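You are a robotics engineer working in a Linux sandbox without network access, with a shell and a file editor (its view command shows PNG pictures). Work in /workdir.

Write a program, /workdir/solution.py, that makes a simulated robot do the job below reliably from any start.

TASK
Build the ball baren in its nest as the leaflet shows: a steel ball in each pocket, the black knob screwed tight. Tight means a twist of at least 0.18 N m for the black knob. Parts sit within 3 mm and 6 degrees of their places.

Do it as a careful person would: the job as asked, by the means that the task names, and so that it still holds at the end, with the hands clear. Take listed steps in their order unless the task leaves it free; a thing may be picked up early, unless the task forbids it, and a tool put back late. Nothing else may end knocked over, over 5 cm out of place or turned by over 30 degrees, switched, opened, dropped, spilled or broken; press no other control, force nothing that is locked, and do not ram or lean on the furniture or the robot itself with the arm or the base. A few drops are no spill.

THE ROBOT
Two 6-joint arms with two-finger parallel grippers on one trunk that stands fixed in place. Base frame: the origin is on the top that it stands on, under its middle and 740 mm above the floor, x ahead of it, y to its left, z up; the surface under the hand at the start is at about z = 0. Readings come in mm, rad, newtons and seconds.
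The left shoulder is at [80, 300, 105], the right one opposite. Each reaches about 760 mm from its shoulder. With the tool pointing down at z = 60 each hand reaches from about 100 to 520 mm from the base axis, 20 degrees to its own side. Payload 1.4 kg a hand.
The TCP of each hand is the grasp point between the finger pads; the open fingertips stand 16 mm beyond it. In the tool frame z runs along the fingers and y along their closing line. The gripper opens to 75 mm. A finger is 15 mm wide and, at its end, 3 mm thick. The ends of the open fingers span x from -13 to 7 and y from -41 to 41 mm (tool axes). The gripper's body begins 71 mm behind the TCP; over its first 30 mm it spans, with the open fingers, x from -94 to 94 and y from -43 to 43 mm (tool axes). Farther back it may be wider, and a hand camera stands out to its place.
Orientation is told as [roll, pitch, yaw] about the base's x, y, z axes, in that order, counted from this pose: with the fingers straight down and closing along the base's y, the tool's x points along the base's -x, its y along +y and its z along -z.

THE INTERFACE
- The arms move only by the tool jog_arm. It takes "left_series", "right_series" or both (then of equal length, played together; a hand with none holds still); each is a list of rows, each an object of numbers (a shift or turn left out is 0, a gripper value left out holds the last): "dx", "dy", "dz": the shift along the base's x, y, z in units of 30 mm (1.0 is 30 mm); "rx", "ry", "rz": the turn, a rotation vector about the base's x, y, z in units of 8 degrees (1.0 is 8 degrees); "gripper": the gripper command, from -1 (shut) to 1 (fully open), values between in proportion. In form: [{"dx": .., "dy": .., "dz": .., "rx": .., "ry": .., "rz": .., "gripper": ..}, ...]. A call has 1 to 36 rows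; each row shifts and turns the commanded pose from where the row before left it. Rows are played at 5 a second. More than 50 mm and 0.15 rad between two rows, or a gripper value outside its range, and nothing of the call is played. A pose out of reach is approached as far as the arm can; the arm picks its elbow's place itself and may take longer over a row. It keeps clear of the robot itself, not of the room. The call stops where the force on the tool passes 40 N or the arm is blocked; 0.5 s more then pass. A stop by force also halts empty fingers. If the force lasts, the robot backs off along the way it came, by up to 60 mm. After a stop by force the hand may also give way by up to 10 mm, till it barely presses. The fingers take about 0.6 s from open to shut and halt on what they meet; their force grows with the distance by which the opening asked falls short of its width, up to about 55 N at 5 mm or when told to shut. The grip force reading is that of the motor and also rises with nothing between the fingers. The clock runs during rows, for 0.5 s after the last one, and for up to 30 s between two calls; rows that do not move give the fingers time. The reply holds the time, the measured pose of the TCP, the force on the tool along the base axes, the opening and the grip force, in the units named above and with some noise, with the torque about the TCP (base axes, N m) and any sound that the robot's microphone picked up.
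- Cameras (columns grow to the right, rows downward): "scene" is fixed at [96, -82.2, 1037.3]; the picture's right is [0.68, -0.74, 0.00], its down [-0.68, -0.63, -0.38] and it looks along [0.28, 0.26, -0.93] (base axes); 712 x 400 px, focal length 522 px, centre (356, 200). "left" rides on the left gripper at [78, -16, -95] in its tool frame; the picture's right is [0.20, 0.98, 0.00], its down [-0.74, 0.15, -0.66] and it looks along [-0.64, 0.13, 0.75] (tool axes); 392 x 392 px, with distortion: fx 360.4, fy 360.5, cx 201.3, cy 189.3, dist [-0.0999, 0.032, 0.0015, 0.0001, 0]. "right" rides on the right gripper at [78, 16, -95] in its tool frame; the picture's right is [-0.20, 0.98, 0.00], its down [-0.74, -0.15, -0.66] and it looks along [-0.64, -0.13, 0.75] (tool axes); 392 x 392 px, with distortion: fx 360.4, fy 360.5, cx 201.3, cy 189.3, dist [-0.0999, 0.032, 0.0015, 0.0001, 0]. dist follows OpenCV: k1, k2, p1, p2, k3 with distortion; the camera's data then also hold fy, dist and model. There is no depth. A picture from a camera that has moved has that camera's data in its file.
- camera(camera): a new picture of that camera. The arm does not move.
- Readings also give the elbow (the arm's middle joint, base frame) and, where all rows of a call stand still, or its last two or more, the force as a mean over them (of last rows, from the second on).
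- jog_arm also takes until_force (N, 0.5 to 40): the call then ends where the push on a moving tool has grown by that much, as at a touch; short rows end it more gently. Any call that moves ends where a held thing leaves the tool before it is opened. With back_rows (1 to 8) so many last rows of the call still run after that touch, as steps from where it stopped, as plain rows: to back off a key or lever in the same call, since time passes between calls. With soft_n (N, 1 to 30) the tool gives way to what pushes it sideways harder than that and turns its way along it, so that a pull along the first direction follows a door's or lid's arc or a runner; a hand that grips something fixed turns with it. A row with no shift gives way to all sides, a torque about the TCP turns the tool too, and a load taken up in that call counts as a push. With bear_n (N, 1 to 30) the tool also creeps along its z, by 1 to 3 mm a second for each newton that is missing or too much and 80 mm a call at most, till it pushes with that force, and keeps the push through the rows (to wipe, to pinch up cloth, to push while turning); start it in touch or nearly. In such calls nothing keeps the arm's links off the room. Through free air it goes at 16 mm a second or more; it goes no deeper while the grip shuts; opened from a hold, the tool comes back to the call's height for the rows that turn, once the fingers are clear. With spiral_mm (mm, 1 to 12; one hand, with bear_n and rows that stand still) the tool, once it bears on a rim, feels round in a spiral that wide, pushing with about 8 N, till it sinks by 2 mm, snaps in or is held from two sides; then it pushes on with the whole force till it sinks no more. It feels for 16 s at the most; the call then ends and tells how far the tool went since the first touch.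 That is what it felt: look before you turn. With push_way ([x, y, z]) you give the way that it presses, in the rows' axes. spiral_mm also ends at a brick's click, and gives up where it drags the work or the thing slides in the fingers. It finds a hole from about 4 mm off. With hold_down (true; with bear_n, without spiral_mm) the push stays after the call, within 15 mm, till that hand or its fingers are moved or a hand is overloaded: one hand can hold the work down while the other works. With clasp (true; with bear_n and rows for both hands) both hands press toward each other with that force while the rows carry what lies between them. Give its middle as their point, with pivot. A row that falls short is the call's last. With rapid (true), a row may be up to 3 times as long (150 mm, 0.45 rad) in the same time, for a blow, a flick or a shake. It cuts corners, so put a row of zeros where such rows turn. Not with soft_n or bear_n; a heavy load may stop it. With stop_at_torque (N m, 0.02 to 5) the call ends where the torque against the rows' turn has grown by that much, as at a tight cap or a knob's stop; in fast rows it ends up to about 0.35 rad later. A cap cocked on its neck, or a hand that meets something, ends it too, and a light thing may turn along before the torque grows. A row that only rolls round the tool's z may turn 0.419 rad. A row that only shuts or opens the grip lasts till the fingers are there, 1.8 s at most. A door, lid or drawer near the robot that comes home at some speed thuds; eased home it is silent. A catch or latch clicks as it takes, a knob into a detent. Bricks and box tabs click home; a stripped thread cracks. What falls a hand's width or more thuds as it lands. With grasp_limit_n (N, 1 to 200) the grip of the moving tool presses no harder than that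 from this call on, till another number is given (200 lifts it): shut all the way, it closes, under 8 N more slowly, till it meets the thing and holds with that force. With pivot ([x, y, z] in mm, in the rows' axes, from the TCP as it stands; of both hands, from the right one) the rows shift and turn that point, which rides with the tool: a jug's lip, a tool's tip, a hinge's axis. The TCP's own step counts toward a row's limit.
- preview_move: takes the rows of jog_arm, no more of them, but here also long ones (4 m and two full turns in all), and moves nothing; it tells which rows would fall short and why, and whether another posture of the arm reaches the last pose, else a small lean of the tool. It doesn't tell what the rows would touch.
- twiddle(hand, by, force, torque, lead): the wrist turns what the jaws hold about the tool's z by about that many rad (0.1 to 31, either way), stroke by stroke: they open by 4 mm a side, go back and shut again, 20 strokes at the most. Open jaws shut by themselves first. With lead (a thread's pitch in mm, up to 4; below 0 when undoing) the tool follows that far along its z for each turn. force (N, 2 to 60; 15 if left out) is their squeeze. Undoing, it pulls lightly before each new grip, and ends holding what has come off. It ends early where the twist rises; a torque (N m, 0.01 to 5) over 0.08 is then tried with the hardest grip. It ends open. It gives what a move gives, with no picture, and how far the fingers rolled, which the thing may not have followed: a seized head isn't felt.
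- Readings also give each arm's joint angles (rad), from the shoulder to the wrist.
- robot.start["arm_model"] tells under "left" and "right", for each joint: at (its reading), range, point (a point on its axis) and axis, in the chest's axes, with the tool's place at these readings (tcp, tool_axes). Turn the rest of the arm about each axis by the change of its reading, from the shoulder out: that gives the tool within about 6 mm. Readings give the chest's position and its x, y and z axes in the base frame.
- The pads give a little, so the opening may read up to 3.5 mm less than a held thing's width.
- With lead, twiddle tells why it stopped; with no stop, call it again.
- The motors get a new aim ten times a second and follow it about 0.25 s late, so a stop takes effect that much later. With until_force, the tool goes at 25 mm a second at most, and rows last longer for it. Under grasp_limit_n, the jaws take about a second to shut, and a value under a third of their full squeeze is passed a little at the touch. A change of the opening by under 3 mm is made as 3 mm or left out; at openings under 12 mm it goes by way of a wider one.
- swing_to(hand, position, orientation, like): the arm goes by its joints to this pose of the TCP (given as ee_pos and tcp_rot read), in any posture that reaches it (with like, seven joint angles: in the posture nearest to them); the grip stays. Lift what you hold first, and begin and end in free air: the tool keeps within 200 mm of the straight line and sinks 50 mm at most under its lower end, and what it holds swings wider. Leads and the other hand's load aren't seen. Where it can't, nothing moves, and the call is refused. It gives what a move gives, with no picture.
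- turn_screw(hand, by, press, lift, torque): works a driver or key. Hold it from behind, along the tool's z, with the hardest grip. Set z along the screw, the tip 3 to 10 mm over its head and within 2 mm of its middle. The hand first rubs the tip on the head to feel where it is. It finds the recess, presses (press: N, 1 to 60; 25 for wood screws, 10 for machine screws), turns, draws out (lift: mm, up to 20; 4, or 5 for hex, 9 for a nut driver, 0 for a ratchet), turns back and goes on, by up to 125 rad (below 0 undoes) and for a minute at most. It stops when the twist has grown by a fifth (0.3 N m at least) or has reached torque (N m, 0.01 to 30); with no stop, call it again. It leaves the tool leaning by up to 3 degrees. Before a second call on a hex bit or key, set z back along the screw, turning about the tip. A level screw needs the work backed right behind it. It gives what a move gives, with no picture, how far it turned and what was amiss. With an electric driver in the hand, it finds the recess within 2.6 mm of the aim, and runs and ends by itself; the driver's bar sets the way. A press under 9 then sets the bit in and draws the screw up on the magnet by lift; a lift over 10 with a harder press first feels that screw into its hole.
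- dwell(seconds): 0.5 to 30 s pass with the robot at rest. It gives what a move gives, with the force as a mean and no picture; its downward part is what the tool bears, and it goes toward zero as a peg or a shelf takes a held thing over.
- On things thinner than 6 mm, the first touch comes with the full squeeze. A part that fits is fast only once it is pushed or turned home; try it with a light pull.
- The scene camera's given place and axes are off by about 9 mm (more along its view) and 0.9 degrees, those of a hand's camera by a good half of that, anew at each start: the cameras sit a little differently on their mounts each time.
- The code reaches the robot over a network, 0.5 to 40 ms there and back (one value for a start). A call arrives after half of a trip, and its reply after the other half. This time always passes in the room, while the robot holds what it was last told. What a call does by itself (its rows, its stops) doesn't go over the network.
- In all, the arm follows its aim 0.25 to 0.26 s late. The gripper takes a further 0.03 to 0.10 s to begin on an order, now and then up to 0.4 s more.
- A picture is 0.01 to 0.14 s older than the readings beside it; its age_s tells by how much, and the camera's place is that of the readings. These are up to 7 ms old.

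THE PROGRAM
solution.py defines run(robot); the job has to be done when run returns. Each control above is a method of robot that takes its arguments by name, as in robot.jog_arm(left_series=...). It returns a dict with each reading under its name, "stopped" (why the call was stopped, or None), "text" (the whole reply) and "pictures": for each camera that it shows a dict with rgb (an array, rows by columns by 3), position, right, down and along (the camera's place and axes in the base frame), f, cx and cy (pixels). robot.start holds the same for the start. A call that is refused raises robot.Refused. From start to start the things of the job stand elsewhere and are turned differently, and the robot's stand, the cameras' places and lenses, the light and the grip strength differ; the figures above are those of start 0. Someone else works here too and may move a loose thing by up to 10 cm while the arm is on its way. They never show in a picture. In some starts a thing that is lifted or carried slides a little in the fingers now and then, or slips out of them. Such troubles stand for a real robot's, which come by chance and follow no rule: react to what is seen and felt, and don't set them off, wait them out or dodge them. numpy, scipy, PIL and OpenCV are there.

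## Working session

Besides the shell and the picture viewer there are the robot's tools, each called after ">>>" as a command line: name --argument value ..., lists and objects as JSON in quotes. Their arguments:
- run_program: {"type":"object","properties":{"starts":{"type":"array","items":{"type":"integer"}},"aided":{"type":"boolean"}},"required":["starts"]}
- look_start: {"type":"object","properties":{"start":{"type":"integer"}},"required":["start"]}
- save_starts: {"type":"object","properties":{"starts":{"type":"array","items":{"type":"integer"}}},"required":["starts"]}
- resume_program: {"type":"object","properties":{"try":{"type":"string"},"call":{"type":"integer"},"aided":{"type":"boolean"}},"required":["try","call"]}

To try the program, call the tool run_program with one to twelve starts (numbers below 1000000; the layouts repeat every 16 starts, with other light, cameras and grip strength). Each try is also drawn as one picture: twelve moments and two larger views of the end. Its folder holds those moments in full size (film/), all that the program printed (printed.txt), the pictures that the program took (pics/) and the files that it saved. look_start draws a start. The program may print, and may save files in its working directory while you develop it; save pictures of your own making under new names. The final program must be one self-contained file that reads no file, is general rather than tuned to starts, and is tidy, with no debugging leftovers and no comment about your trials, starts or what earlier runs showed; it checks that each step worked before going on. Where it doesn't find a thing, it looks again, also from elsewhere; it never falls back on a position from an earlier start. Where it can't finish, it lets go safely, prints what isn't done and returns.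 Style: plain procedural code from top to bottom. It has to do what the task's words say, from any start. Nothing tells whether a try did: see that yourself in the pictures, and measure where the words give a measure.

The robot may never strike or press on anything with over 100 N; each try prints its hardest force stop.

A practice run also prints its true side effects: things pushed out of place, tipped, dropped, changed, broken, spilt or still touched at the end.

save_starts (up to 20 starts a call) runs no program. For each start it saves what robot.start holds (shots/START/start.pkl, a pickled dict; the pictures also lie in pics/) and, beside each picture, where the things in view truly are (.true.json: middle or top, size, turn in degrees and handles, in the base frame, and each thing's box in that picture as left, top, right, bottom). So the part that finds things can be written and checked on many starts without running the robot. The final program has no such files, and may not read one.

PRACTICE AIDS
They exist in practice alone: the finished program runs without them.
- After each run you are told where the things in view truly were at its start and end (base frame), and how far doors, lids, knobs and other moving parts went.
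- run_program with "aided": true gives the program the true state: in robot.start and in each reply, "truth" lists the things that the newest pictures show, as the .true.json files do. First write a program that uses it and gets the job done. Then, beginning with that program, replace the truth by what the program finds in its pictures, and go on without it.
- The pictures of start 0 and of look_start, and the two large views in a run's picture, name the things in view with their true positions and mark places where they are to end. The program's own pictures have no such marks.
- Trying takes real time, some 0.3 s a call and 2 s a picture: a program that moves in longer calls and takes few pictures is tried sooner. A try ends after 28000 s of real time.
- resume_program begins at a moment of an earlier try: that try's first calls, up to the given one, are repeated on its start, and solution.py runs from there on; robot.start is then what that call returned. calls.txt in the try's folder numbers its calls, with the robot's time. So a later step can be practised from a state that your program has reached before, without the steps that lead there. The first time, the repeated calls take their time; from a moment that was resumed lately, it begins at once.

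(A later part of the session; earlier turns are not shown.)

```bash
cd /workdir; ls; ls dev; wc -l dev/main.py; sed -n 1,420p dev/main.py
```

```text
dev
pics
runs
shots
solution.py
start0
__pycache__
cal.pkl
data.py
devlog.py
e.py
exp1.py
exp2.py
exp3.py
exp4.py
exp5.py
exp6.py
exp7.py
fake.py
harness.py
kin.py
main.py
mont.py
p1.py
resume.txt
t1.py
t10.py
t11.py
t12.py
t13.py
t14.py
t15.py
t16.py
t17.py
t18.py
t19.py
t2.py
t20.py
t21.py
t22.py
t23.py
t24.py
t25.py
t26.py
t27.py
t28.py
t29.py
t3.py
t30.py
t31.py
t32.py
t33.py
t34.py
t4.py
t5.py
t6.py
t7.py
t8.py
t9.py
vis.py
1461 dev/main.py
"""Builds the ball baren: eight balls, thrust disc, cushion ring, cover, collar, knob."""
import cv2
import numpy as np
from scipy.optimize import least_squares
from scipy.spatial.transform import Rotation

inv, norm, rad = np.linalg.inv, np.linalg.norm, np.radians
UP = np.array([0.0, 0.0, 1.0])
POINTING_DOWN = np.diag([-1.0, 1.0, -1.0])
TABLE_Z, BOARD_Z, PLATE_Z, STUD_Z = 0.0, 9.0, 23.0, 75.0
POCKET_CIRCLE, BALL_RADIUS = 33.0, 8.0
TIP = 16.0
FINGERTIPS = np.array([-0.5, 0.0, TIP])


class Trouble(Exception):
    """A step that could not be done."""


# ---------------------------------------------------------------- geometry

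def turn(vector):
    """Rotation matrices of rotation vectors."""
    vector = np.asarray(vector, float)
    return Rotation.from_rotvec(vector.reshape(-1, 3)).as_matrix().reshape(vector.shape + (3,))


def turn_vector(matrix):
    return Rotation.from_matrix(matrix.reshape(-1, 3, 3)).as_rotvec().reshape(matrix.shape[:-1])


def frame(rotation=np.eye(3), origin=(0.0, 0.0, 0.0)):
    rotation, origin = np.asarray(rotation, float), np.asarray(origin, float)
    pose = np.zeros(np.broadcast_shapes(rotation.shape[:-2], origin.shape[:-1]) + (4, 4))
    pose[..., :3, :3], pose[..., :3, 3], pose[..., 3, 3] = rotation, origin, 1.0
    return pose


def nudge(six):
    """The pose of a shift (mm) and a rotation vector (degrees)."""
    six = np.asarray(six, float)
    return frame(turn(rad(six[..., 3:])), six[..., :3])


def shifted(pose, shift):
    return frame(origin=shift) @ pose


def place(pose, points):
    return np.asarray(points, float) @ np.swapaxes(pose[..., :3, :3], -1, -2) + pose[..., None, :3, 3]


def unit(vector):
    return vector / (norm(vector, axis=-1, keepdims=True) + 1e-12)


def attitude(yaw, lean, roll=0.0):
    """Tool axes: heading yaw, fingers leaning away from the camera by lean (all in degrees)."""
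    angles = np.stack(np.broadcast_arrays(yaw, roll, -np.asarray(lean)), -1).astype(float)
    matrix = Rotation.from_euler('ZXY', angles.reshape(-1, 3), degrees=True).as_matrix()
    return matrix.reshape(angles.shape + (3,)) @ POINTING_DOWN


def grid(*axes):
    return [a.ravel().astype(float) for a in np.meshgrid(*axes, indexing='ij')]


# ---------------------------------------------------------------- arm model

JOINTS = [0, 1, 3, 4, 5, 6]
OFFSETS, SAG, FOOT, MOUNT = slice(0, 6), slice(6, 12), slice(12, 18), slice(18, 24)
ERROR_SPREAD = np.array([0.7, 0.7, 1, 3, 2, 4, 0.01, 0.7, 0.7, 1.5, 1.5, 0.01,
                         12, 4, 1.5, 0.5, 0.7, 0.5, 6, 6, 9, 0.5, 0.5, 0.5])


def tool_reading(reply, name):
    rotation = Rotation.from_euler('xyz', reply[name + '_tcp_rot']).as_matrix()
    return frame(rotation @ POINTING_DOWN, reply[name + '_ee_pos'])


def camera_reading(picture):
    axes = np.array([picture['right'], picture['down'], picture['along']]).T
    return frame(Rotation.from_matrix(axes).as_matrix(), picture['position'])


def make_arm(start, name):
    model, chest = start['arm_model'][name], np.array(start['chest position'])
    axes = Rotation.from_matrix(np.array(model['tool_axes']).T).as_matrix()
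    return {'name': name, 'side': 1 if name == 'left' else -1,
            'at': np.array(model['at'])[JOINTS], 'range': np.array(model['range'])[JOINTS],
            'points': np.array(model['point'])[JOINTS] + chest, 'axes': unit(np.array(model['axis'])[JOINTS]),
            'tool': frame(axes, np.array(model['tcp']) + chest),
            'mount': inv(tool_reading(start, name)) @ camera_reading(start['pictures'][name]),
            'lens': {k: v for k, v in start['pictures'][name].items() if k != 'rgb'},
            'errors': np.zeros(24), 'plate_views': [], 'finger_view': None, 'opening': 75.0, 'parked': True}


def chain(arm, joints):
    """Tool poses of the ideal arm, with its joints' points and axes."""
    pose, points, axes = frame(origin=np.zeros(joints.shape[:-1] + (3,))), [], []
    for i, (point, axis) in enumerate(zip(arm['points'], arm['axes'])):
        points.append(pose[..., :3, :3] @ point + pose[..., :3, 3])
        axes.append(pose[..., :3, :3] @ axis)
        rotation = turn((joints[..., i] - arm['at'][i])[..., None] * axis)
        pose = pose @ frame(rotation, point - rotation @ point)
    return pose @ arm['tool'], np.stack(points, -2), np.stack(axes, -2)


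def true_chain(arm, joints, errors=None):
    """The same for the real arm, whose joints are offset and sag under the hand's weight."""
    errors = arm['errors'] if errors is None else errors
    pose, points, axes = chain(arm, joints)
    levers = (np.cross(place(pose, [[-40, 0, -130]]) - points, -UP) * axes).sum(-1) / 300
    pose, points, axes = chain(arm, joints + rad(errors[OFFSETS] + errors[SAG] * levers))
    foot = frame(origin=arm['points'][0]) @ nudge(errors[FOOT]) @ frame(origin=-arm['points'][0])
    return foot @ pose, points, axes


def bearing(arm, point):
    away = np.asarray(point)[..., :2] - arm['points'][0][:2]
    return np.degrees(np.arctan2(away[..., 1], away[..., 0]))


def solve(arm, goals, joints=None, margin=0.04):
    """Joint readings for true tool poses, and how far each pose is missed (mm plus degrees)."""
    low, high = arm['range'][:, 0] + margin, arm['range'][:, 1] - margin
    if joints is None:
        heading = rad(bearing(arm, goals[..., :3, 3]))
        roll = (np.arctan2(-goals[..., 0, 1], goals[..., 1, 1]) - heading + np.pi) % (2 * np.pi) - np.pi
        joints = np.zeros(goals.shape[:-2] + (6,)) + arm['at']
        joints[..., 0], joints[..., 3] = heading * np.sign(arm['axes'][0][2]), 1.2
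        joints[..., 5] = roll * np.sign(arm['axes'][5][2])
    for _ in range(25):
        joints = np.clip(joints, low, high)
        pose, points, axes = true_chain(arm, joints)
        miss = np.concatenate([goals[..., :3, 3] - pose[..., :3, 3],
                               40 * turn_vector(goals[..., :3, :3] @ np.swapaxes(pose[..., :3, :3], -1, -2))], -1)
        slopes = np.concatenate([np.cross(axes, pose[..., None, :3, 3] - points), 40 * axes], -1)
        for _ in range(2):
            step = np.linalg.solve(slopes @ np.swapaxes(slopes, -1, -2) + 4 * np.eye(6), slopes @ miss[..., None])[..., 0]
            blocked = ((joints <= low) & (step < 0)) | ((joints >= high) & (step > 0))
            slopes = slopes * ~blocked[..., None]
        if np.abs(step).max() < 1e-4:
            break
        joints = joints + step * np.minimum(1, 0.4 / (np.abs(step).max(-1, keepdims=True) + 1e-9))
    return np.clip(joints, low, high), norm(miss[..., :3], axis=-1) + np.degrees(norm(miss[..., 3:], axis=-1) / 40)


def joints_now(job, arm):
    return np.array(job['reply'][arm['name'] + '_joint angles'])[JOINTS]


def correction(arm, joints, errors=None):
    """What turns a pose that is read at these joints into the true one."""
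    return true_chain(arm, joints, errors)[0] @ inv(chain(arm, joints)[0])


def tool_now(job, arm):
    return correction(arm, joints_now(job, arm)) @ tool_reading(job['reply'], arm['name'])


def width_now(job, arm):
    return job['reply'][arm['name'] + '_grip_width']


def camera_mount(arm):
    return arm['mount'] @ nudge(arm['errors'][MOUNT])


# ---------------------------------------------------------------- motion

def rows_between(poses):
    """The rows that lead through these poses, each step split as far as a row's limits demand."""
    shifts = np.diff(poses[:, :3, 3], axis=0) / 30
    turns = np.degrees(turn_vector(poses[1:, :3, :3] @ np.swapaxes(poses[:-1, :3, :3], -1, -2))) / 8
    counts = (1 + np.maximum(norm(shifts, axis=1) / 1.6, norm(turns, axis=1) / 1.05)).astype(int)
    steps = np.repeat(np.hstack([shifts, turns]) / counts[:, None], counts, axis=0)
    return [dict(zip(('dx', 'dy', 'dz', 'rx', 'ry', 'rz'), map(float, step))) for step in steps]


def play(job, arm, rows, **options):
    """Plays rows in as many calls as they need; tells why the arm stopped, if it did."""
    for first in range(0, len(rows), 36):
        job['reply'] = job['robot'].jog_arm(**{arm['name'] + '_series': rows[first:first + 36]}, **options)
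        if job['reply']['stopped']:
            break
    return job['reply']['stopped']


def legs(arm, stations, stride):
    """Joint readings along a way through the stations; the height changes evenly on each leg."""
    way = [stations[:1]]
    for a, b in zip(stations[:-1], stations[1:]):
        ends = true_chain(arm, np.array([a, b]))[0]
        length = norm(ends[1, :3, 3] - ends[0, :3, 3])
        angle = max(norm(turn_vector(ends[1, :3, :3] @ ends[0, :3, :3].T)), np.abs(b - a).max())
        count = int(np.ceil(max(length / stride, angle / min(0.11, stride / 150), 1)))
        share = np.arange(1, count + 1)[:, None] / count
        joints = a + share * (b - a)
        goals = true_chain(arm, joints)[0]
        line = ends[0, :3, 3] + share * (ends[1, :3, 3] - ends[0, :3, 3])
        straight = slice(0, 3) if norm(ends[1, :2, 3] - ends[0, :2, 3]) < 80 else slice(2, 3)
        goals[:, straight, 3] = line[:, straight]
        way.append(solve(arm, goals, joints, margin=0.02)[0])
    return np.concatenate(way)


def follow(job, arm, way, rest=2, **options):
    poses = chain(arm, way)[0]
    poses[0] = tool_reading(job['reply'], arm['name'])
    return play(job, arm, rows_between(poses) + [{}] * rest, **options)


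def move(job, arm, goal, stride=10.0, rest=2, **options):
    """A short straight move to a true tool pose."""
    here = joints_now(job, arm)
    way = legs(arm, np.array([here, solve(arm, goal, here, margin=0.02)[0]]), stride)
    return follow(job, arm, way, rest, **options)


def with_still_wrist(job, arm, point, shift):
    """The tool pose that shifts a point of the tool a little by the first three joints alone."""
    now, (pose, points, axes) = tool_now(job, arm), true_chain(arm, joints_now(job, arm))
    steps = np.linalg.solve(np.cross(axes[:3], place(pose, [point]) - points[:3]).T, shift)
    rotation = turn(steps @ axes[:3]) @ now[:3, :3]
    return frame(rotation, place(now, [point])[0] + shift - rotation @ point)


def settle(job, arm, goal, tolerance=0.6, tries=5, point=FINGERTIPS):
    """Corrects for the soft joints till a point of the tool is at its goal; returns the miss that is left."""
    start, asked = place(tool_now(job, arm), [point])[0], np.zeros(3)
    for attempt in range(tries + 1):
        now = tool_now(job, arm)
        spot = place(now, [point])[0]
        miss = place(goal, [point])[0] - spot
        askew = np.degrees(norm(turn_vector(goal[:3, :3] @ now[:3, :3].T)))
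        blocked = norm(start + asked - spot) > 6
        if (norm(miss) < tolerance and askew < 2) or blocked or attempt == tries:
            return norm(miss)
        coarse = askew > 1.5 or norm(miss) > 6
        move(job, arm, goal if coarse else with_still_wrist(job, arm, point, miss), stride=3, rest=1, until_force=14)
        asked += miss


def rise(job, arm, height):
    """Goes straight up till the fingertips are at this height, leaning the hand as far as its reach demands."""
    for _ in range(3):
        now = tool_now(job, arm)
        tips = place(now, [FINGERTIPS])[0]
        if tips[2] > height - 4:
            return
        tips[2] = height
        outward = unit(np.cross(tips - arm['points'][0], UP))
        rotations = turn(np.multiply.outer(rad(np.arange(0, 30, 2.0)), outward)) @ now[:3, :3]
        goals = frame(rotations, tips - rotations @ FINGERTIPS)
        move(job, arm, goals[np.argmax(solve(arm, goals, np.tile(joints_now(job, arm), (len(goals), 1)))[1] < 0.5)], 6)


def set_opening(job, arm, width):
    if abs(width - arm['opening']) > 0.5:
        arm['opening'] = width
        play(job, arm, [{'gripper': float(np.clip(width / 37.5 - 1, -1, 1))}])


# ---------------------------------------------------------------- cameras and edges

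def project(lens, points):
    depth = np.maximum(points[..., 2], 1e-3)
    x, y = np.clip(points[..., 0] / depth, -1.5, 1.5), np.clip(points[..., 1] / depth, -1.5, 1.5)
    k1, k2, p1, p2 = lens.get('dist', np.zeros(5))[:4]
    r2 = x * x + y * y
    scale = 1 + k1 * r2 + k2 * r2 * r2
    return np.stack([lens['f'] * (x * scale + 2 * p1 * x * y + p2 * (r2 + 2 * x * x)) + lens['cx'],
                     lens.get('fy', lens['f']) * (y * scale + p1 * (r2 + 2 * y * y) + 2 * p2 * x * y) + lens['cy']], -1)


def rays(lens, pixels):
    matrix = np.array([[lens['f'], 0, lens['cx']], [0, lens.get('fy', lens['f']), lens['cy']], [0, 0, 1.0]])
    flat = cv2.undistortPoints(np.array(pixels, float).reshape(-1, 1, 2), matrix, np.array(lens.get('dist', np.zeros(5))))
    return unit(np.c_[flat[:, 0], np.ones(len(flat))])


def pixels_of(view, points):
    return project(view['lens'], place(inv(view['pose']), points))


def on_level(view, pixels, height):
    """Where the pixels' rays meet the level plane at this height."""
    ways = rays(view['lens'], pixels) @ view['pose'][:3, :3].T
    eye = view['pose'][:3, 3]
    return eye + ways * ((height - eye[2]) / np.minimum(ways[:, 2], -1e-3))[:, None]


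def sample(image, pixels):
    """The image's values at these pixels, 0 outside it."""
    flat = np.asarray(pixels, np.float32).reshape(-1, 2)
    padded = np.vstack([flat, np.zeros((-len(flat) % 512, 2), np.float32)]).reshape(-1, 512, 2)
    values = cv2.remap(image, padded, None, cv2.INTER_LINEAR, borderMode=cv2.BORDER_CONSTANT)
    return values.reshape((-1,) + image.shape[2:])[:len(flat)].reshape(np.shape(pixels)[:-1] + image.shape[2:])


def make_view(rgb, lens, pose):
    image = cv2.GaussianBlur(rgb.astype(np.float32), (0, 0), 0.8) + 12
    smooth = np.log(cv2.GaussianBlur(image, (0, 0), 1.0))
    gx, gy = (cv2.Sobel(smooth, cv2.CV_32F, *order) / 8 for order in ((1, 0), (0, 1)))
    xx, yy, xy = (gx * gx).sum(2), (gy * gy).sum(2), (gx * gy).sum(2)
    grain = cv2.GaussianBlur(np.dstack([xx - yy, 2 * xy]) / (xx + yy + 0.02 ** 2)[..., None], (0, 0), 1.0)
    free = np.zeros(rgb.shape[:2], np.float32)
    free[2:-2, 2:-2] = 1
    return {'rgb': rgb, 'image': image, 'grain': grain, 'free': free, 'lens': lens, 'pose': pose}


def look(job, arm):
    """A picture from this hand, with its true pose and the fingers masked out."""
    picture = job['robot'].camera(camera=arm['name'])['pictures'][arm['name']]
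    view = make_view(picture['rgb'], arm['lens'], None)
    view.update(arm=arm, joints=joints_now(job, arm), reading=camera_reading(picture), width=width_now(job, arm))
    return posed(arm, view)


def posed(arm, view):
    view['tool'] = correction(arm, view['joints']) @ view['reading'] @ inv(arm['mount'])
    view['pose'] = view['tool'] @ camera_mount(arm)
    mask_fingers(view, arm)
    return view


def ring_edge(radius, height, count=32, middle=(0.0, 0.0)):
    """Edge points: rows of a place and the edge's direction there."""
    angle = (np.arange(count) + 0.5) * 2 * np.pi / count
    cos, sin, zero = np.cos(angle), np.sin(angle), np.zeros(count)
    return np.c_[middle[0] + radius * cos, middle[1] + radius * sin, zero + height, -sin, cos, zero]


def line_edge(a, b, count):
    a, b = np.array(a, float), np.array(b, float)
    share = (np.arange(count)[:, None] + 1) / (count + 1)
    return np.c_[a + share * (b - a), np.tile(unit(b - a), (count, 1))]


def polygon_edge(sides, apothem, height, count):
    angle = (np.arange(sides + 1) + 0.5) * 2 * np.pi / sides
    corners = np.c_[np.cos(angle), np.sin(angle), 0 * angle] * apothem / np.cos(np.pi / sides) + height * UP
    return np.vstack([line_edge(a, b, count) for a, b in zip(corners[:-1], corners[1:])])


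def edge_pixels(view, pose, edges):
    """Pixels of a posed model's edge points, and the edges' normals in the picture."""
    to_camera = inv(view['pose']) @ pose
    pixels = project(view['lens'], place(to_camera, edges[:, :3]))
    along = unit(project(view['lens'], place(to_camera, edges[:, :3] + 0.1 * edges[:, 3:])) - pixels)
    return pixels, np.stack([along[..., 1], -along[..., 0]], -1)


def nearest_edges(view, pixels, normals, reach):
    """How far along each normal the picture has an edge, and how much that edge counts."""
    steps = np.arange(-reach - 1, reach + 1.01, 0.5)
    line = pixels[:, None] + steps[None, :, None] * normals[:, None]
    across = np.c_[-normals[:, 1], normals[:, 0]][:, None]
    profile = sum(sample(view['image'], line + k * across) for k in (-1, 0, 1)) / 3
    slope = norm(profile[:, 2:] - profile[:, :-2], axis=2) / (profile.mean((1, 2))[:, None] + 1)
    peaks = (slope[:, 1:-1] >= slope[:, :-2]) & (slope[:, 1:-1] > slope[:, 2:]) & (sample(view['free'], line[:, 2:-2]) > 0.9)
    merit = np.minimum(slope[:, 1:-1], 0.15) * peaks * np.exp(-0.5 * (steps[2:-2] / (0.8 * reach)) ** 2)
    best, rows = merit.argmax(1) + 1, np.arange(len(pixels))
    before, peak, after = slope[rows, best - 1], slope[rows, best], slope[rows, best + 1]
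    offset = steps[best + 1] + 0.25 * (before - after) / np.minimum(before - 2 * peak + after, -1e-6)
    found = (merit.max(1) > 0.01) & (sample(view['free'], pixels) > 0.9)
    return np.where(found, offset, 0), found * np.minimum(peak / 0.08, 1)


def fit_edges(view, pose, edges_at, spread, reaches=(6, 4, 3, 2, 2, 1.5)):
    """Moves a model onto the picture's edges, held to its pose by spread (mm, degrees).

    Returns the pose and the share of the model's open edge points that the picture confirms."""
    def moved(six):
        return frame(turn(rad(six[..., 3:])) @ pose[:3, :3], pose[:3, 3] + six[..., :3])

    six, hold = np.zeros(6), np.diag(1 / np.square(np.asarray(spread, float)))
    for reach in reaches:
        edges = edges_at(moved(six))
        if len(edges) < 8:
            return pose, 0.0
        pixels, normals = edge_pixels(view, moved(six), edges)
        offsets, weights = nearest_edges(view, pixels, normals, reach)
        tried = pixels_of(view, place(moved(six + 0.01 * np.eye(6)), edges[:, :3]))
        slopes, step = ((tried - pixels) * normals).sum(-1).T / 0.01, np.zeros(6)
        for _ in range(5):
            weighted = slopes.T * weights / (1 + ((offsets - slopes @ step) / (0.25 * reach)) ** 2)
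            step = np.linalg.solve(weighted @ slopes + hold, weighted @ offsets - hold @ six)
        six = six + step
    in_sight = (sample(view['free'], pixels) > 0.9).sum()
    confirmed = (weights * (np.abs(offsets - slopes @ step) < 0.8)).sum()
    return moved(six), confirmed / max(in_sight, 0.4 * len(edges))


def slide_search(view, poses, edges, reach):
    """Slides each of the model's poses across the picture; returns the best match and its score."""
    border = reach + 200
    grain = np.pad(view['grain'] * view['free'][..., None], ((border, border), (border, border), (0, 0)))
    best = (-np.inf, None, None)
    for pose in poses:
        pixels, normals = edge_pixels(view, pose, edges)
        wanted = np.c_[normals[:, 0] ** 2 - normals[:, 1] ** 2, 2 * normals[:, 0] * normals[:, 1]].astype(np.float32)
        spots = np.clip(np.round(pixels), -199, np.array(view['free'].shape[::-1]) + 198).astype(int) + border
        score = sum(grain[y - reach:y + reach + 1, x - reach:x + reach + 1] @ w for (x, y), w in zip(spots, wanted))
        if score.max() > best[0]:
            best = (score.max(), pose, np.array(np.unravel_index(score.argmax(), score.shape)[::-1]) - reach)
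    score, pose, shift = best
    local = inv(view['pose']) @ pose
    swing = np.cross(unit(local[:3, 3]), rays(view['lens'], project(view['lens'], local[:3, 3]) + shift)[0])
    return view['pose'] @ frame(turn(swing)) @ local, score / len(edges)


def nearer_and_farther(view, pose, factors):
    eye = view['pose'][:3, 3]
    return [frame(pose[:3, :3], eye + factor * (pose[:3, 3] - eye)) for factor in factors]


# ---------------------------------------------------------------- fingers
```

```bash
cd /workdir; sed -n 420,800p dev/main.py
```

```text
# Corners of a finger in tool axes, y counted outward from its pad: the outer edge from base to tip,
# then across the tip and up the sloping side.
FINGER_OUTLINE = np.array([[5.31, 24.73, -53.0], [5.81, 15.64, -32.0], [5.65, 7.63, -12.53], [5.64, 2.68, 15.14],
                           [5.04, 0.02, 14.63], [-5.86, -0.08, 14.24], [-23.79, 0.33, -5.88], [-49.8, 2.33, -34.0]])


def finger_points(points, side, width):
    return np.asarray(points, float) * [1, side, 1] + [0, side * width / 2, 0]


def finger_edges(width):
    corners = [finger_points(FINGER_OUTLINE, side, width) for side in (-1, 1)]
    return np.vstack([line_edge(c[i], c[i + 1], count) for c in corners for i, count in enumerate((10, 10, 20, 2, 8, 12, 12))])


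def mask_fingers(view, arm):
    base = [[6, 27, -75], [6, 0, -75], [-85, 2, -75]]
    hidden = np.zeros(view['free'].shape, np.uint8)
    to_camera = inv(camera_mount(arm))
    for side in (-1, 1):
        corners = finger_points(np.vstack([FINGER_OUTLINE, base]), side, view['width'])
        for piece in ([2, 3, 4, 5], [0, 1, 2, 4, 5, 6, 7, 8, 9, 10]):
            pixels = project(arm['lens'], place(to_camera, corners[piece]))
            cv2.fillConvexPoly(hidden, cv2.convexHull(np.round(pixels).astype(np.int32)), 1)
    hidden[-45:] = 1
    view['free'][2:-2, 2:-2] = cv2.dilate(hidden, np.ones((5, 5), np.uint8))[2:-2, 2:-2] == 0


# ---------------------------------------------------------------- room to move

def hand_points(arm, width):
    """Points on the surface of the hand, in tool axes."""
    points = []
    for rise in (0, 4, 9, 15, 22, 30, 40, 50, 60, 72, 87):
        front, back = 5.5 + 0.03 * rise, -5.5 - min(rise, 0.9 * rise + 2)
        thick = np.interp(rise, [0, 27, 69, 87], [2.5, 7, 22.5, 26])
        for x in np.linspace(back, front, 3 + rise // 8):
            points += [finger_points([x, y, TIP - rise], side, width) for y in (0, thick) for side in (-1, 1)]
    points += [[x, y, -71] for x in (-94, -60, -25, 10) for y in (-45, 0, 45)]
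    points += [[-94, y, z] for y in (-45, 45) for z in (-100, -170, -250)]
    points += [arm['mount'][:3, 3] + 18 * np.array(way) for way in
               ([0, 0, 1.2], [1, 1, 0.5], [1, -1, 0.5], [-1, 1, 0.5], [-1, -1, 0.5], [1, 0, -1])]
    return np.array(points, float)


def room_over_ground(job, points):
    """Distance of each point from the table, the board, the leaflet behind it and the tub beside it."""
    height = points[..., 2]
    if job['plate'] is None:
        return height - TABLE_Z
    local = (points - job['plate'][:3, 3]) @ job['board']
    return np.minimum.reduce([height - TABLE_Z, np.maximum(off_board(job, points), height - BOARD_Z),
                              0.8 * (185 - local[..., 0]) + 0.58 * height, np.maximum(local[..., 1] + 365, height - 120)])


def off_board(job, points):
    local = (points - job['plate'][:3, 3]) @ job['board']
    return np.maximum(np.abs(local[..., 0] - 25) - 140, np.abs(local[..., 1]) - 340)


def room_between(posts, points):
    room = np.full(points.shape[:-1], np.inf)
    for (x, y), radius, top in posts:
        beside, above = np.hypot(points[..., 0] - x, points[..., 1] - y) - radius, points[..., 2] - top
        room = np.minimum(room, np.where((beside > 0) & (above > 0), np.hypot(beside, above), np.maximum(beside, above)))
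    return room


def room_around(job, points, posts):
    return np.minimum(room_over_ground(job, points), room_between(posts, points))


def posts_but(job, *left_out):
    """Upright cylinders (middle, radius, top) round the robot's feet, the work and the loose things."""
    posts = [((0, 0), 50, 600)]
    for foot in (arm['points'][0][:2] for arm in job['arms']):
        posts += [(foot, 62, 200)] + [(foot + [0, y], 42, 40) for y in (-80, 80)]
    if job['plate'] is not None and not any(item is job for item in left_out):
        posts += [(job['plate'][:2, 3], radius, top) for radius, top in job['stack']]
    for thing in job['things']:
        if not any(thing is item for item in left_out):
            posts += [(middle_of(thing)[:2], radius, top) for radius, top in bulk(thing)]
    return posts


def middle_of(thing):
    return place(thing['pose'], [UP * PARTS[thing['kind']]['profile'][[0, -1], 1].mean()])[0]


def bulk(thing):
    """Radii and tops of upright cylinders round a thing's middle that enclose it."""
    profile = PARTS[thing['kind']]['profile']
    rims = [place(thing['pose'], ring_edge(radius, height, 12)[:, :3]) for radius, height in profile]
    return [(norm(rim[:, :2] - middle_of(thing)[:2], axis=1).max(), rim[:, 2].max()) for rim in rims[1:]]


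def travel(job, arm, goal, load=(), stride=30.0, spare=10.0):
    """Goes to a true tool pose, on the lowest way that keeps the hand and its load clear."""
    for other in job['arms']:
        if other is not arm and not other['parked']:
            park(job, other)
    arm['parked'] = False
    here = joints_now(job, arm)
    there = solve(arm, goal)[0]
    ends = true_chain(arm, np.array([here, there]))[0]
    points = np.vstack([hand_points(arm, width_now(job, arm)), np.reshape(load, (-1, 3))])
    posts = posts_but(job)
    need = min(spare, room_around(job, place(ends, points), posts).min() - 1)
    lowest, best = ends[:, 2, 3].min(), None
    for height in np.arange(lowest, max(lowest + 1, 200), 15):
        raised = ends.copy()
        raised[:, 2, 3] = np.maximum(ends[:, 2, 3], height)
        over = solve(arm, raised, np.array([here, there]))[0]
        stations = [here] + [q for q, end in zip(over, ends) if end[2, 3] < height - 1] + [there]
        check = true_chain(arm, legs(arm, np.array(stations), 10))[0]
        room = room_around(job, place(check, points), posts)
        worst = min(room.min() - need, room[len(room) // 2].min() - spare if len(room) > 12 else 0)
        if best is None or worst > best[0]:
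            best = (worst, stations)
        if worst >= 0:
            break
    return follow(job, arm, legs(arm, np.array(best[1]), stride))


def outlook(arm, heading, reach, height, lean):
    spot = arm['points'][0] * [1, 1, 0] + [reach * np.cos(rad(heading)), reach * np.sin(rad(heading)), height]
    return frame(attitude(heading, lean), spot)


def park(job, arm):
    travel(job, arm, outlook(arm, 25 * arm['side'], 190, 165, 5))
    arm['parked'] = True


# ---------------------------------------------------------------- the plate, and calibration on it

POCKETS = POCKET_CIRCLE * np.array([[np.cos(a), np.sin(a), 0] for a in np.arange(8) * np.pi / 4])
PLATE_EDGES = np.vstack([polygon_edge(8, 50, 0, 14)] + [ring_edge(9.85, 0, 20, p) for p in POCKETS])


def fit_plate(view, guess, reach, turns=(0,), depths=(1,)):
    poses = [pose for angle in turns for pose in nearer_and_farther(view, guess @ nudge([0, 0, 0, 0, 0, angle]), depths)]
    pose = slide_search(view, poses, PLATE_EDGES[::2], reach)[0]
    return fit_edges(view, pose, lambda _: PLATE_EDGES, [20, 20, 20, 8, 8, 8], (6, 4, 3, 2, 2, 1.5, 1.5))


def search_plate(view):
    """The best match of the plate anywhere in a picture, and its quality."""
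    spots = on_level(view, np.transpose(grid([80, 196, 312], [70, 170, 270])), PLATE_Z)
    found = [fit_plate(view, frame(origin=spot), 60, (-15, 0, 15), (0.86, 0.93, 1, 1.07, 1.14))
             for spot in spots if norm(spot - view['pose'][:3, 3]) < 520]
    return max(found + [(None, 0.0)], key=lambda match: match[1])


def note_plate(job, arm, view, guess):
    """Keeps a picture's measurement of the plate for the arm's calibration."""
    pose, quality = fit_plate(view, guess, 45, (-6, -3, 0, 3, 6), (0.94, 1, 1.06))
    if quality <= 0.6:
        pose, quality = search_plate(view)
    if quality > 0.6:
        arm['plate_views'].append((view['joints'], view['reading'], inv(view['pose']) @ pose))
    return quality > 0.6


def plate_outlooks(job, arm, count):
    """Poses that show the plate from postures as unlike as can be, in a short order."""
    plate = job['plate'][:3, 3]
    side, distance, height, yaw, lean, roll = grid(np.arange(-90, 91, 30), [40, 100, 160, 220], [115, 150, 190],
                                                   [-15, 0, 15], [-5, 10, 25], [-15, 0, 15])
    heading = bearing(arm, plate) + side
    spots = np.c_[plate[0] - distance * np.cos(rad(heading)), plate[1] - distance * np.sin(rad(heading)), height]
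    poses = frame(attitude(heading + yaw, lean, roll), spots)
    seen = place(inv(poses @ camera_mount(arm)), [plate])[:, 0]
    column, row = project(arm['lens'], seen).T
    poses = poses[(np.abs(column - 196) < 70) & (row > 60) & (row < 125) & (seen[:, 2] < 330)]
    poses = poses[room_around(job, place(poses, hand_points(arm, 75)), posts_but(job)).min(1) > 22]
    joints, miss = solve(arm, poses, margin=0.08)
    poses, joints = poses[miss < 0.5], joints[miss < 0.5] * [2, 1, 1, 1, 1.5, 0.7]
    chosen = [norm(joints - joints.mean(0), axis=1).argmin()]
    while len(chosen) < count:
        chosen.append(norm(joints[:, None] - joints[chosen], axis=2).min(1).argmax())
    order = [chosen.pop(0)]
    while chosen:
        order.append(chosen.pop(norm(joints[chosen] - joints[order[-1]], axis=1).argmin()))
    return poses[order]


def find_fingers(arm, views):
    """Measures the open fingers' edges; the brighter values of many pictures leave them on an even ground."""
    view = make_view(np.percentile([v['rgb'] for v in views], 85, axis=0), arm['lens'], arm['mount'])
    view['free'][-40:] = 0
    edges = finger_edges(75)
    pose = slide_search(view, nearer_and_farther(view, frame(), np.arange(0.84, 1.17, 0.02)), edges, 45)[0]
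    pose, quality = fit_edges(view, pose, lambda _: edges, [10, 10, 10, 1, 1, 1], (8, 6, 4, 3, 2, 2))
    pixels, normals = edge_pixels(view, pose, edges)
    offsets, weights = nearest_edges(view, pixels, normals, 2)
    arm['finger_view'] = (edges[:, :3], pixels + offsets[:, None] * normals, normals * np.sqrt(weights)[:, None])
    return quality


def fit_arm(job, arm, plate_spread):
    """Finds the arm's errors that make all its pictures agree; returns how far they still disagree (mm)."""
    joints, readings, seen = map(np.array, zip(*arm['plate_views']))

    def plate_at(values):
        return job['plate'] @ nudge([values[24], values[25], 0, 0, 0, values[26]])

    def plate_misses(values):
        found = inv(plate_at(values)) @ correction(arm, joints, values[:24]) @ readings @ nudge(values[MOUNT]) @ seen
        return np.c_[found[:, :3, 3], np.degrees(turn_vector(found[:, :3, :3])) / 0.3]

    def misses(values):
        parts = [plate_misses(values).ravel() / 0.5, values / np.r_[ERROR_SPREAD, plate_spread]]
        if arm['finger_view'] is not None:
            points, pixels, normals = arm['finger_view']
            expected = project(arm['lens'], place(inv(arm['mount'] @ nudge(values[MOUNT])), points))
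            parts.append(((expected - pixels) * normals).sum(1) / 1.5)
        return np.concatenate(parts)

    values = least_squares(misses, np.r_[arm['errors'], 0, 0, 0], x_scale=np.r_[ERROR_SPREAD, plate_spread],
                           loss='soft_l1', f_scale=2, max_nfev=60).x
    spread = np.median(norm(plate_misses(values)[:, :3], axis=1))
    arm['errors'], job['plate'] = values[:24], plate_at(values)
    job['board'] = job['plate'][:3, :3]
    return spread


def survey(job, arm, headings, reach, height, lean):
    views = []
    for heading in headings:
        travel(job, arm, outlook(arm, heading * arm['side'], reach, height, lean))
        views.append(look(job, arm))
    return views


def calibrate(job, arm, views, plate_spread):
    """Learns where this arm's hand and camera truly are, from pictures of the plate and of its fingers."""
    for count in (10, 14):
        for goal in plate_outlooks(job, arm, count):
            travel(job, arm, goal)
            views.append(look(job, arm))
            if note_plate(job, arm, views[-1], job['plate']) and len(arm['plate_views']) in (1, 3):
                fit_arm(job, arm, plate_spread)
        if len(arm['plate_views']) >= 7 and find_fingers(arm, views) > 0.4 and fit_arm(job, arm, plate_spread) < 2:
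            return
    raise Trouble('the pictures of the plate do not tell where the %s hand is' % arm['name'])


def get_bearings(job):
    """Finds the plate, calibrates both arms on it and returns pictures of the whole work place."""
    views = {arm['name']: [] for arm in job['arms']}
    for headings, reach in (((-65, -30, 5, 40), 220), ((-80, -48, -15, 20), 290), ((-85, -55, -25, 10), 150)):
        for arm in job['arms']:
            views[arm['name']] += survey(job, arm, headings, reach, 170, 5)
        pose, quality = max((search_plate(view) for view in sum(views.values(), [])), key=lambda match: match[1])
        if quality > 0.65:
            break
    else:
        raise Trouble('the ball plate was not found')
    job['plate'] = frame(turn(UP * np.arctan2(pose[1, 0], pose[0, 0])), [pose[0, 3], pose[1, 3], PLATE_Z])
    job['board'] = job['plate'][:3, :3]
    for arm, plate_spread in zip(job['arms'], ([40, 40, 10], [0.01, 0.01, 0.01])):
        calibrate(job, arm, views[arm['name']], plate_spread)
        learn_wood(job, arm, [posed(arm, view) for view in views[arm['name']]])
        views[arm['name']] += survey(job, arm, (-75, -35, 5, 45), 170, 112, -14)
    return sum(views.values(), [])


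# ---------------------------------------------------------------- the parts

# Each part is round about its z. profile: (radius, height) from its underside up; bore: its hole's radius;
# width and floor: where it is gripped and the height that the fingertips stay above; squeeze: the grip (N).
PARTS = {
    'ball': {'profile': np.array([[3, -8], [8, -3], [8, 3], [3, 8.0]]), 'bore': 0, 'width': 16, 'floor': -7, 'squeeze': 20},
    'disc': {'profile': np.array([[43, 0], [43, 4], [12, 4], [12, 14.0]]), 'bore': 4.3, 'width': 24, 'floor': 4, 'squeeze': 40},
    'ring': {'profile': np.array([[25, 0], [25, 10.0]]), 'bore': 12.5, 'width': 50, 'floor': 0, 'squeeze': 25},
    'cover': {'profile': np.array([[51, 0], [51, 20], [20, 28], [20, 37.0]]), 'bore': 4.3, 'width': 40, 'floor': 28, 'squeeze': 40},
    'collar': {'profile': np.array([[12, 0], [12, 8.0]]), 'bore': 4.3, 'width': 24, 'floor': 0, 'squeeze': 40},
    'knob': {'profile': np.array([[13, 0], [13, 14.5], [21.2, 17.6], [21.2, 28], [12, 31.0]]), 'bore': 4.2, 'width': 43,
             'floor': 12, 'squeeze': 40},
}


def outline(kind, eye):
    """The edges of a part that are seen from this place in its own axes."""
    if kind == 'ball':
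        distance, way = norm(eye), unit(eye)
        rim = ring_edge(BALL_RADIUS * np.sqrt(1 - (BALL_RADIUS / distance) ** 2), BALL_RADIUS ** 2 / distance, 32)
        axes = upright(way)
        return np.c_[rim[:, :3] @ axes.T, rim[:, 3:] @ axes.T]
    profile, bore = PARTS[kind]['profile'], PARTS[kind]['bore']
    top = profile[-1, 1]
    edges = [polygon_edge(12, radius, height, 3) if kind == 'knob' and radius > 15
             else ring_edge(radius, height, int(16 + radius)) for radius, height in profile[:4]]
    if kind != 'knob' or eye[2] < 0:
        edges.append(ring_edge(bore, top if eye[2] > 0 else 0, int(12 + bore)))
    heading, distance = np.arctan2(eye[1], eye[0]), np.hypot(eye[0], eye[1])
    for (r0, z0), (r1, z1) in zip(profile[:-1], profile[1:]):
        grazing = (r0 + (r1 - r0) * (eye[2] - z0) / max(z1 - z0, 1e-6)) / (distance + 1e-6)
        for angle in heading + np.arccos(grazing) * np.array([-1, 1]) if abs(grazing) < 1 else ():
            way = np.array([np.cos(angle), np.sin(angle), 0])
            edges.append(line_edge(r0 * way + z0 * UP, r1 * way + z1 * UP, int((z1 - z0) / 3)))
    edges = np.vstack(edges)
    return edges[~hidden_by(kind, edges[:, :3], eye)]


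def hidden_by(kind, points, eye, steps=np.geomspace(1, 70, 16)):
    """Which points a part hides from the eye, all in the part's own axes."""
    profile = PARTS[kind]['profile']
    sight = points[:, None] + unit(eye - points)[:, None] * steps[:, None]
    radius, height = np.hypot(sight[..., 0], sight[..., 1]), sight[..., 2]
    solid = radius < np.interp(height, profile[:, 1] + 1e-3 * np.arange(len(profile)), profile[:, 0]) - 0.1
    return (solid & (radius > PARTS[kind]['bore'] + 0.1) & (height > 0.1) & (height < profile[-1, 1] - 0.1)).any(1)


def upright(axis):
    """The smallest turn that brings z onto this axis."""
    swing = np.cross(UP, axis) + [1e-9, 0, 0]
    return turn(swing / norm(swing, axis=-1, keepdims=True) * np.arccos(np.clip(axis[..., 2:], -1, 1)))


# ---------------------------------------------------------------- the work in its nest

# Heights of each part's underside: where it meets the tight spot of its way down, and where it comes to rest.
ENTRY_AND_SEAT = {'disc': (75, 28), 'ring': (42, 32), 'cover': (57, 23), 'collar': (75, 60), 'knob': (75, 68)}
STACK = list(ENTRY_AND_SEAT)
OVER_STUD = STUD_Z + 9


def on_stud(job, height, turns=0.0):
    return job['plate'] @ frame(turn(np.multiply.outer(rad(turns), UP)), (height - PLATE_Z) * UP)


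def work_edges(kinds, eye):
    """The edges of the plate with these parts on it that are seen from this place in the plate's axes."""
    edges = PLATE_EDGES
    for kind in kinds:
        lift = (ENTRY_AND_SEAT[kind][1] - PLATE_Z) * UP
        hidden = hidden_by(kind, edges[:, :3] - lift, eye - lift, np.arange(1, 70, 1.5))
        edges = np.vstack([edges[~hidden], outline(kind, eye - lift) + np.r_[lift, 0, 0, 0]])
    return edges


def mask_part(view, kind, pose):
    """The picture with a part at this pose left out."""
    hull = cv2.convexHull(np.round(pixels_of(view, place(pose, rim_points(kind, 30)))).astype(np.int32))
    hidden = cv2.dilate(cv2.fillConvexPoly(np.zeros(view['free'].shape, np.uint8), hull, 1), np.ones((9, 9), np.uint8))
    return dict(view, free=view['free'] * (hidden == 0))


def locate_work(job, view, kinds=()):
    """Follows the plate, which shifts with the board and turns a little in its nest; returns its pose as seen."""
    edges = work_edges(kinds, (inv(job['plate']) @ view['pose'])[:3, 3])
    for reach in (8, 40):
        pose = slide_search(view, [job['plate'] @ nudge([0, 0, 0, 0, 0, spin]) for spin in (-2, 0, 2)], edges, reach)[0]
        ways = on_level(view, pixels_of(view, [pose[:3, 3]]), PLATE_Z)
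        pose = frame(job['plate'][:3, :3], ways[0])
        pose, quality = fit_edges(view, pose, lambda _: edges, [5, 5, 0.7, 0.3, 0.3, 3], (5, 4, 3, 2, 2, 1.5))
        job['quality'] = quality
        if quality > 0.5:
            job['plate'] = frame(turn(UP * np.arctan2(pose[1, 0], pose[0, 0])), [pose[0, 3], pose[1, 3], PLATE_Z])
            return pose
    return job['plate']


# ---------------------------------------------------------------- finding things

# Colours as logarithms against the board's wood (red over green, blue over green, brightness), and their spread.
TINTS = {'disc': ([-0.14, 0.21, 0.35], [0.05, 0.07, 0.3]), 'ring': ([0.68, 0.14, -0.85], [0.16, 0.12, 0.7]),
         'cover': ([0.17, -0.18, -0.25], [0.045, 0.07, 0.6]), 'collar': ([0.05, -0.43, -0.3], [0.07, 0.11, 0.7]),
         'knob': ([-0.15, 0.27, -1.25], [0.09, 0.11, 0.36])}


def learn_wood(job, arm, views):
    x, y = grid(np.arange(-105, 156, 10), np.arange(-330, 331, 10))
    points = place(job['plate'], np.c_[x, y, 0 * x + BOARD_Z - PLATE_Z][np.hypot(x, y) > 75])
    colours = [sample(v['image'], pixels)[sample(v['free'], pixels) > 0.9] for v in views for pixels in [pixels_of(v, points)]]
    arm['wood'] = np.median(np.vstack(colours), axis=0)
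```

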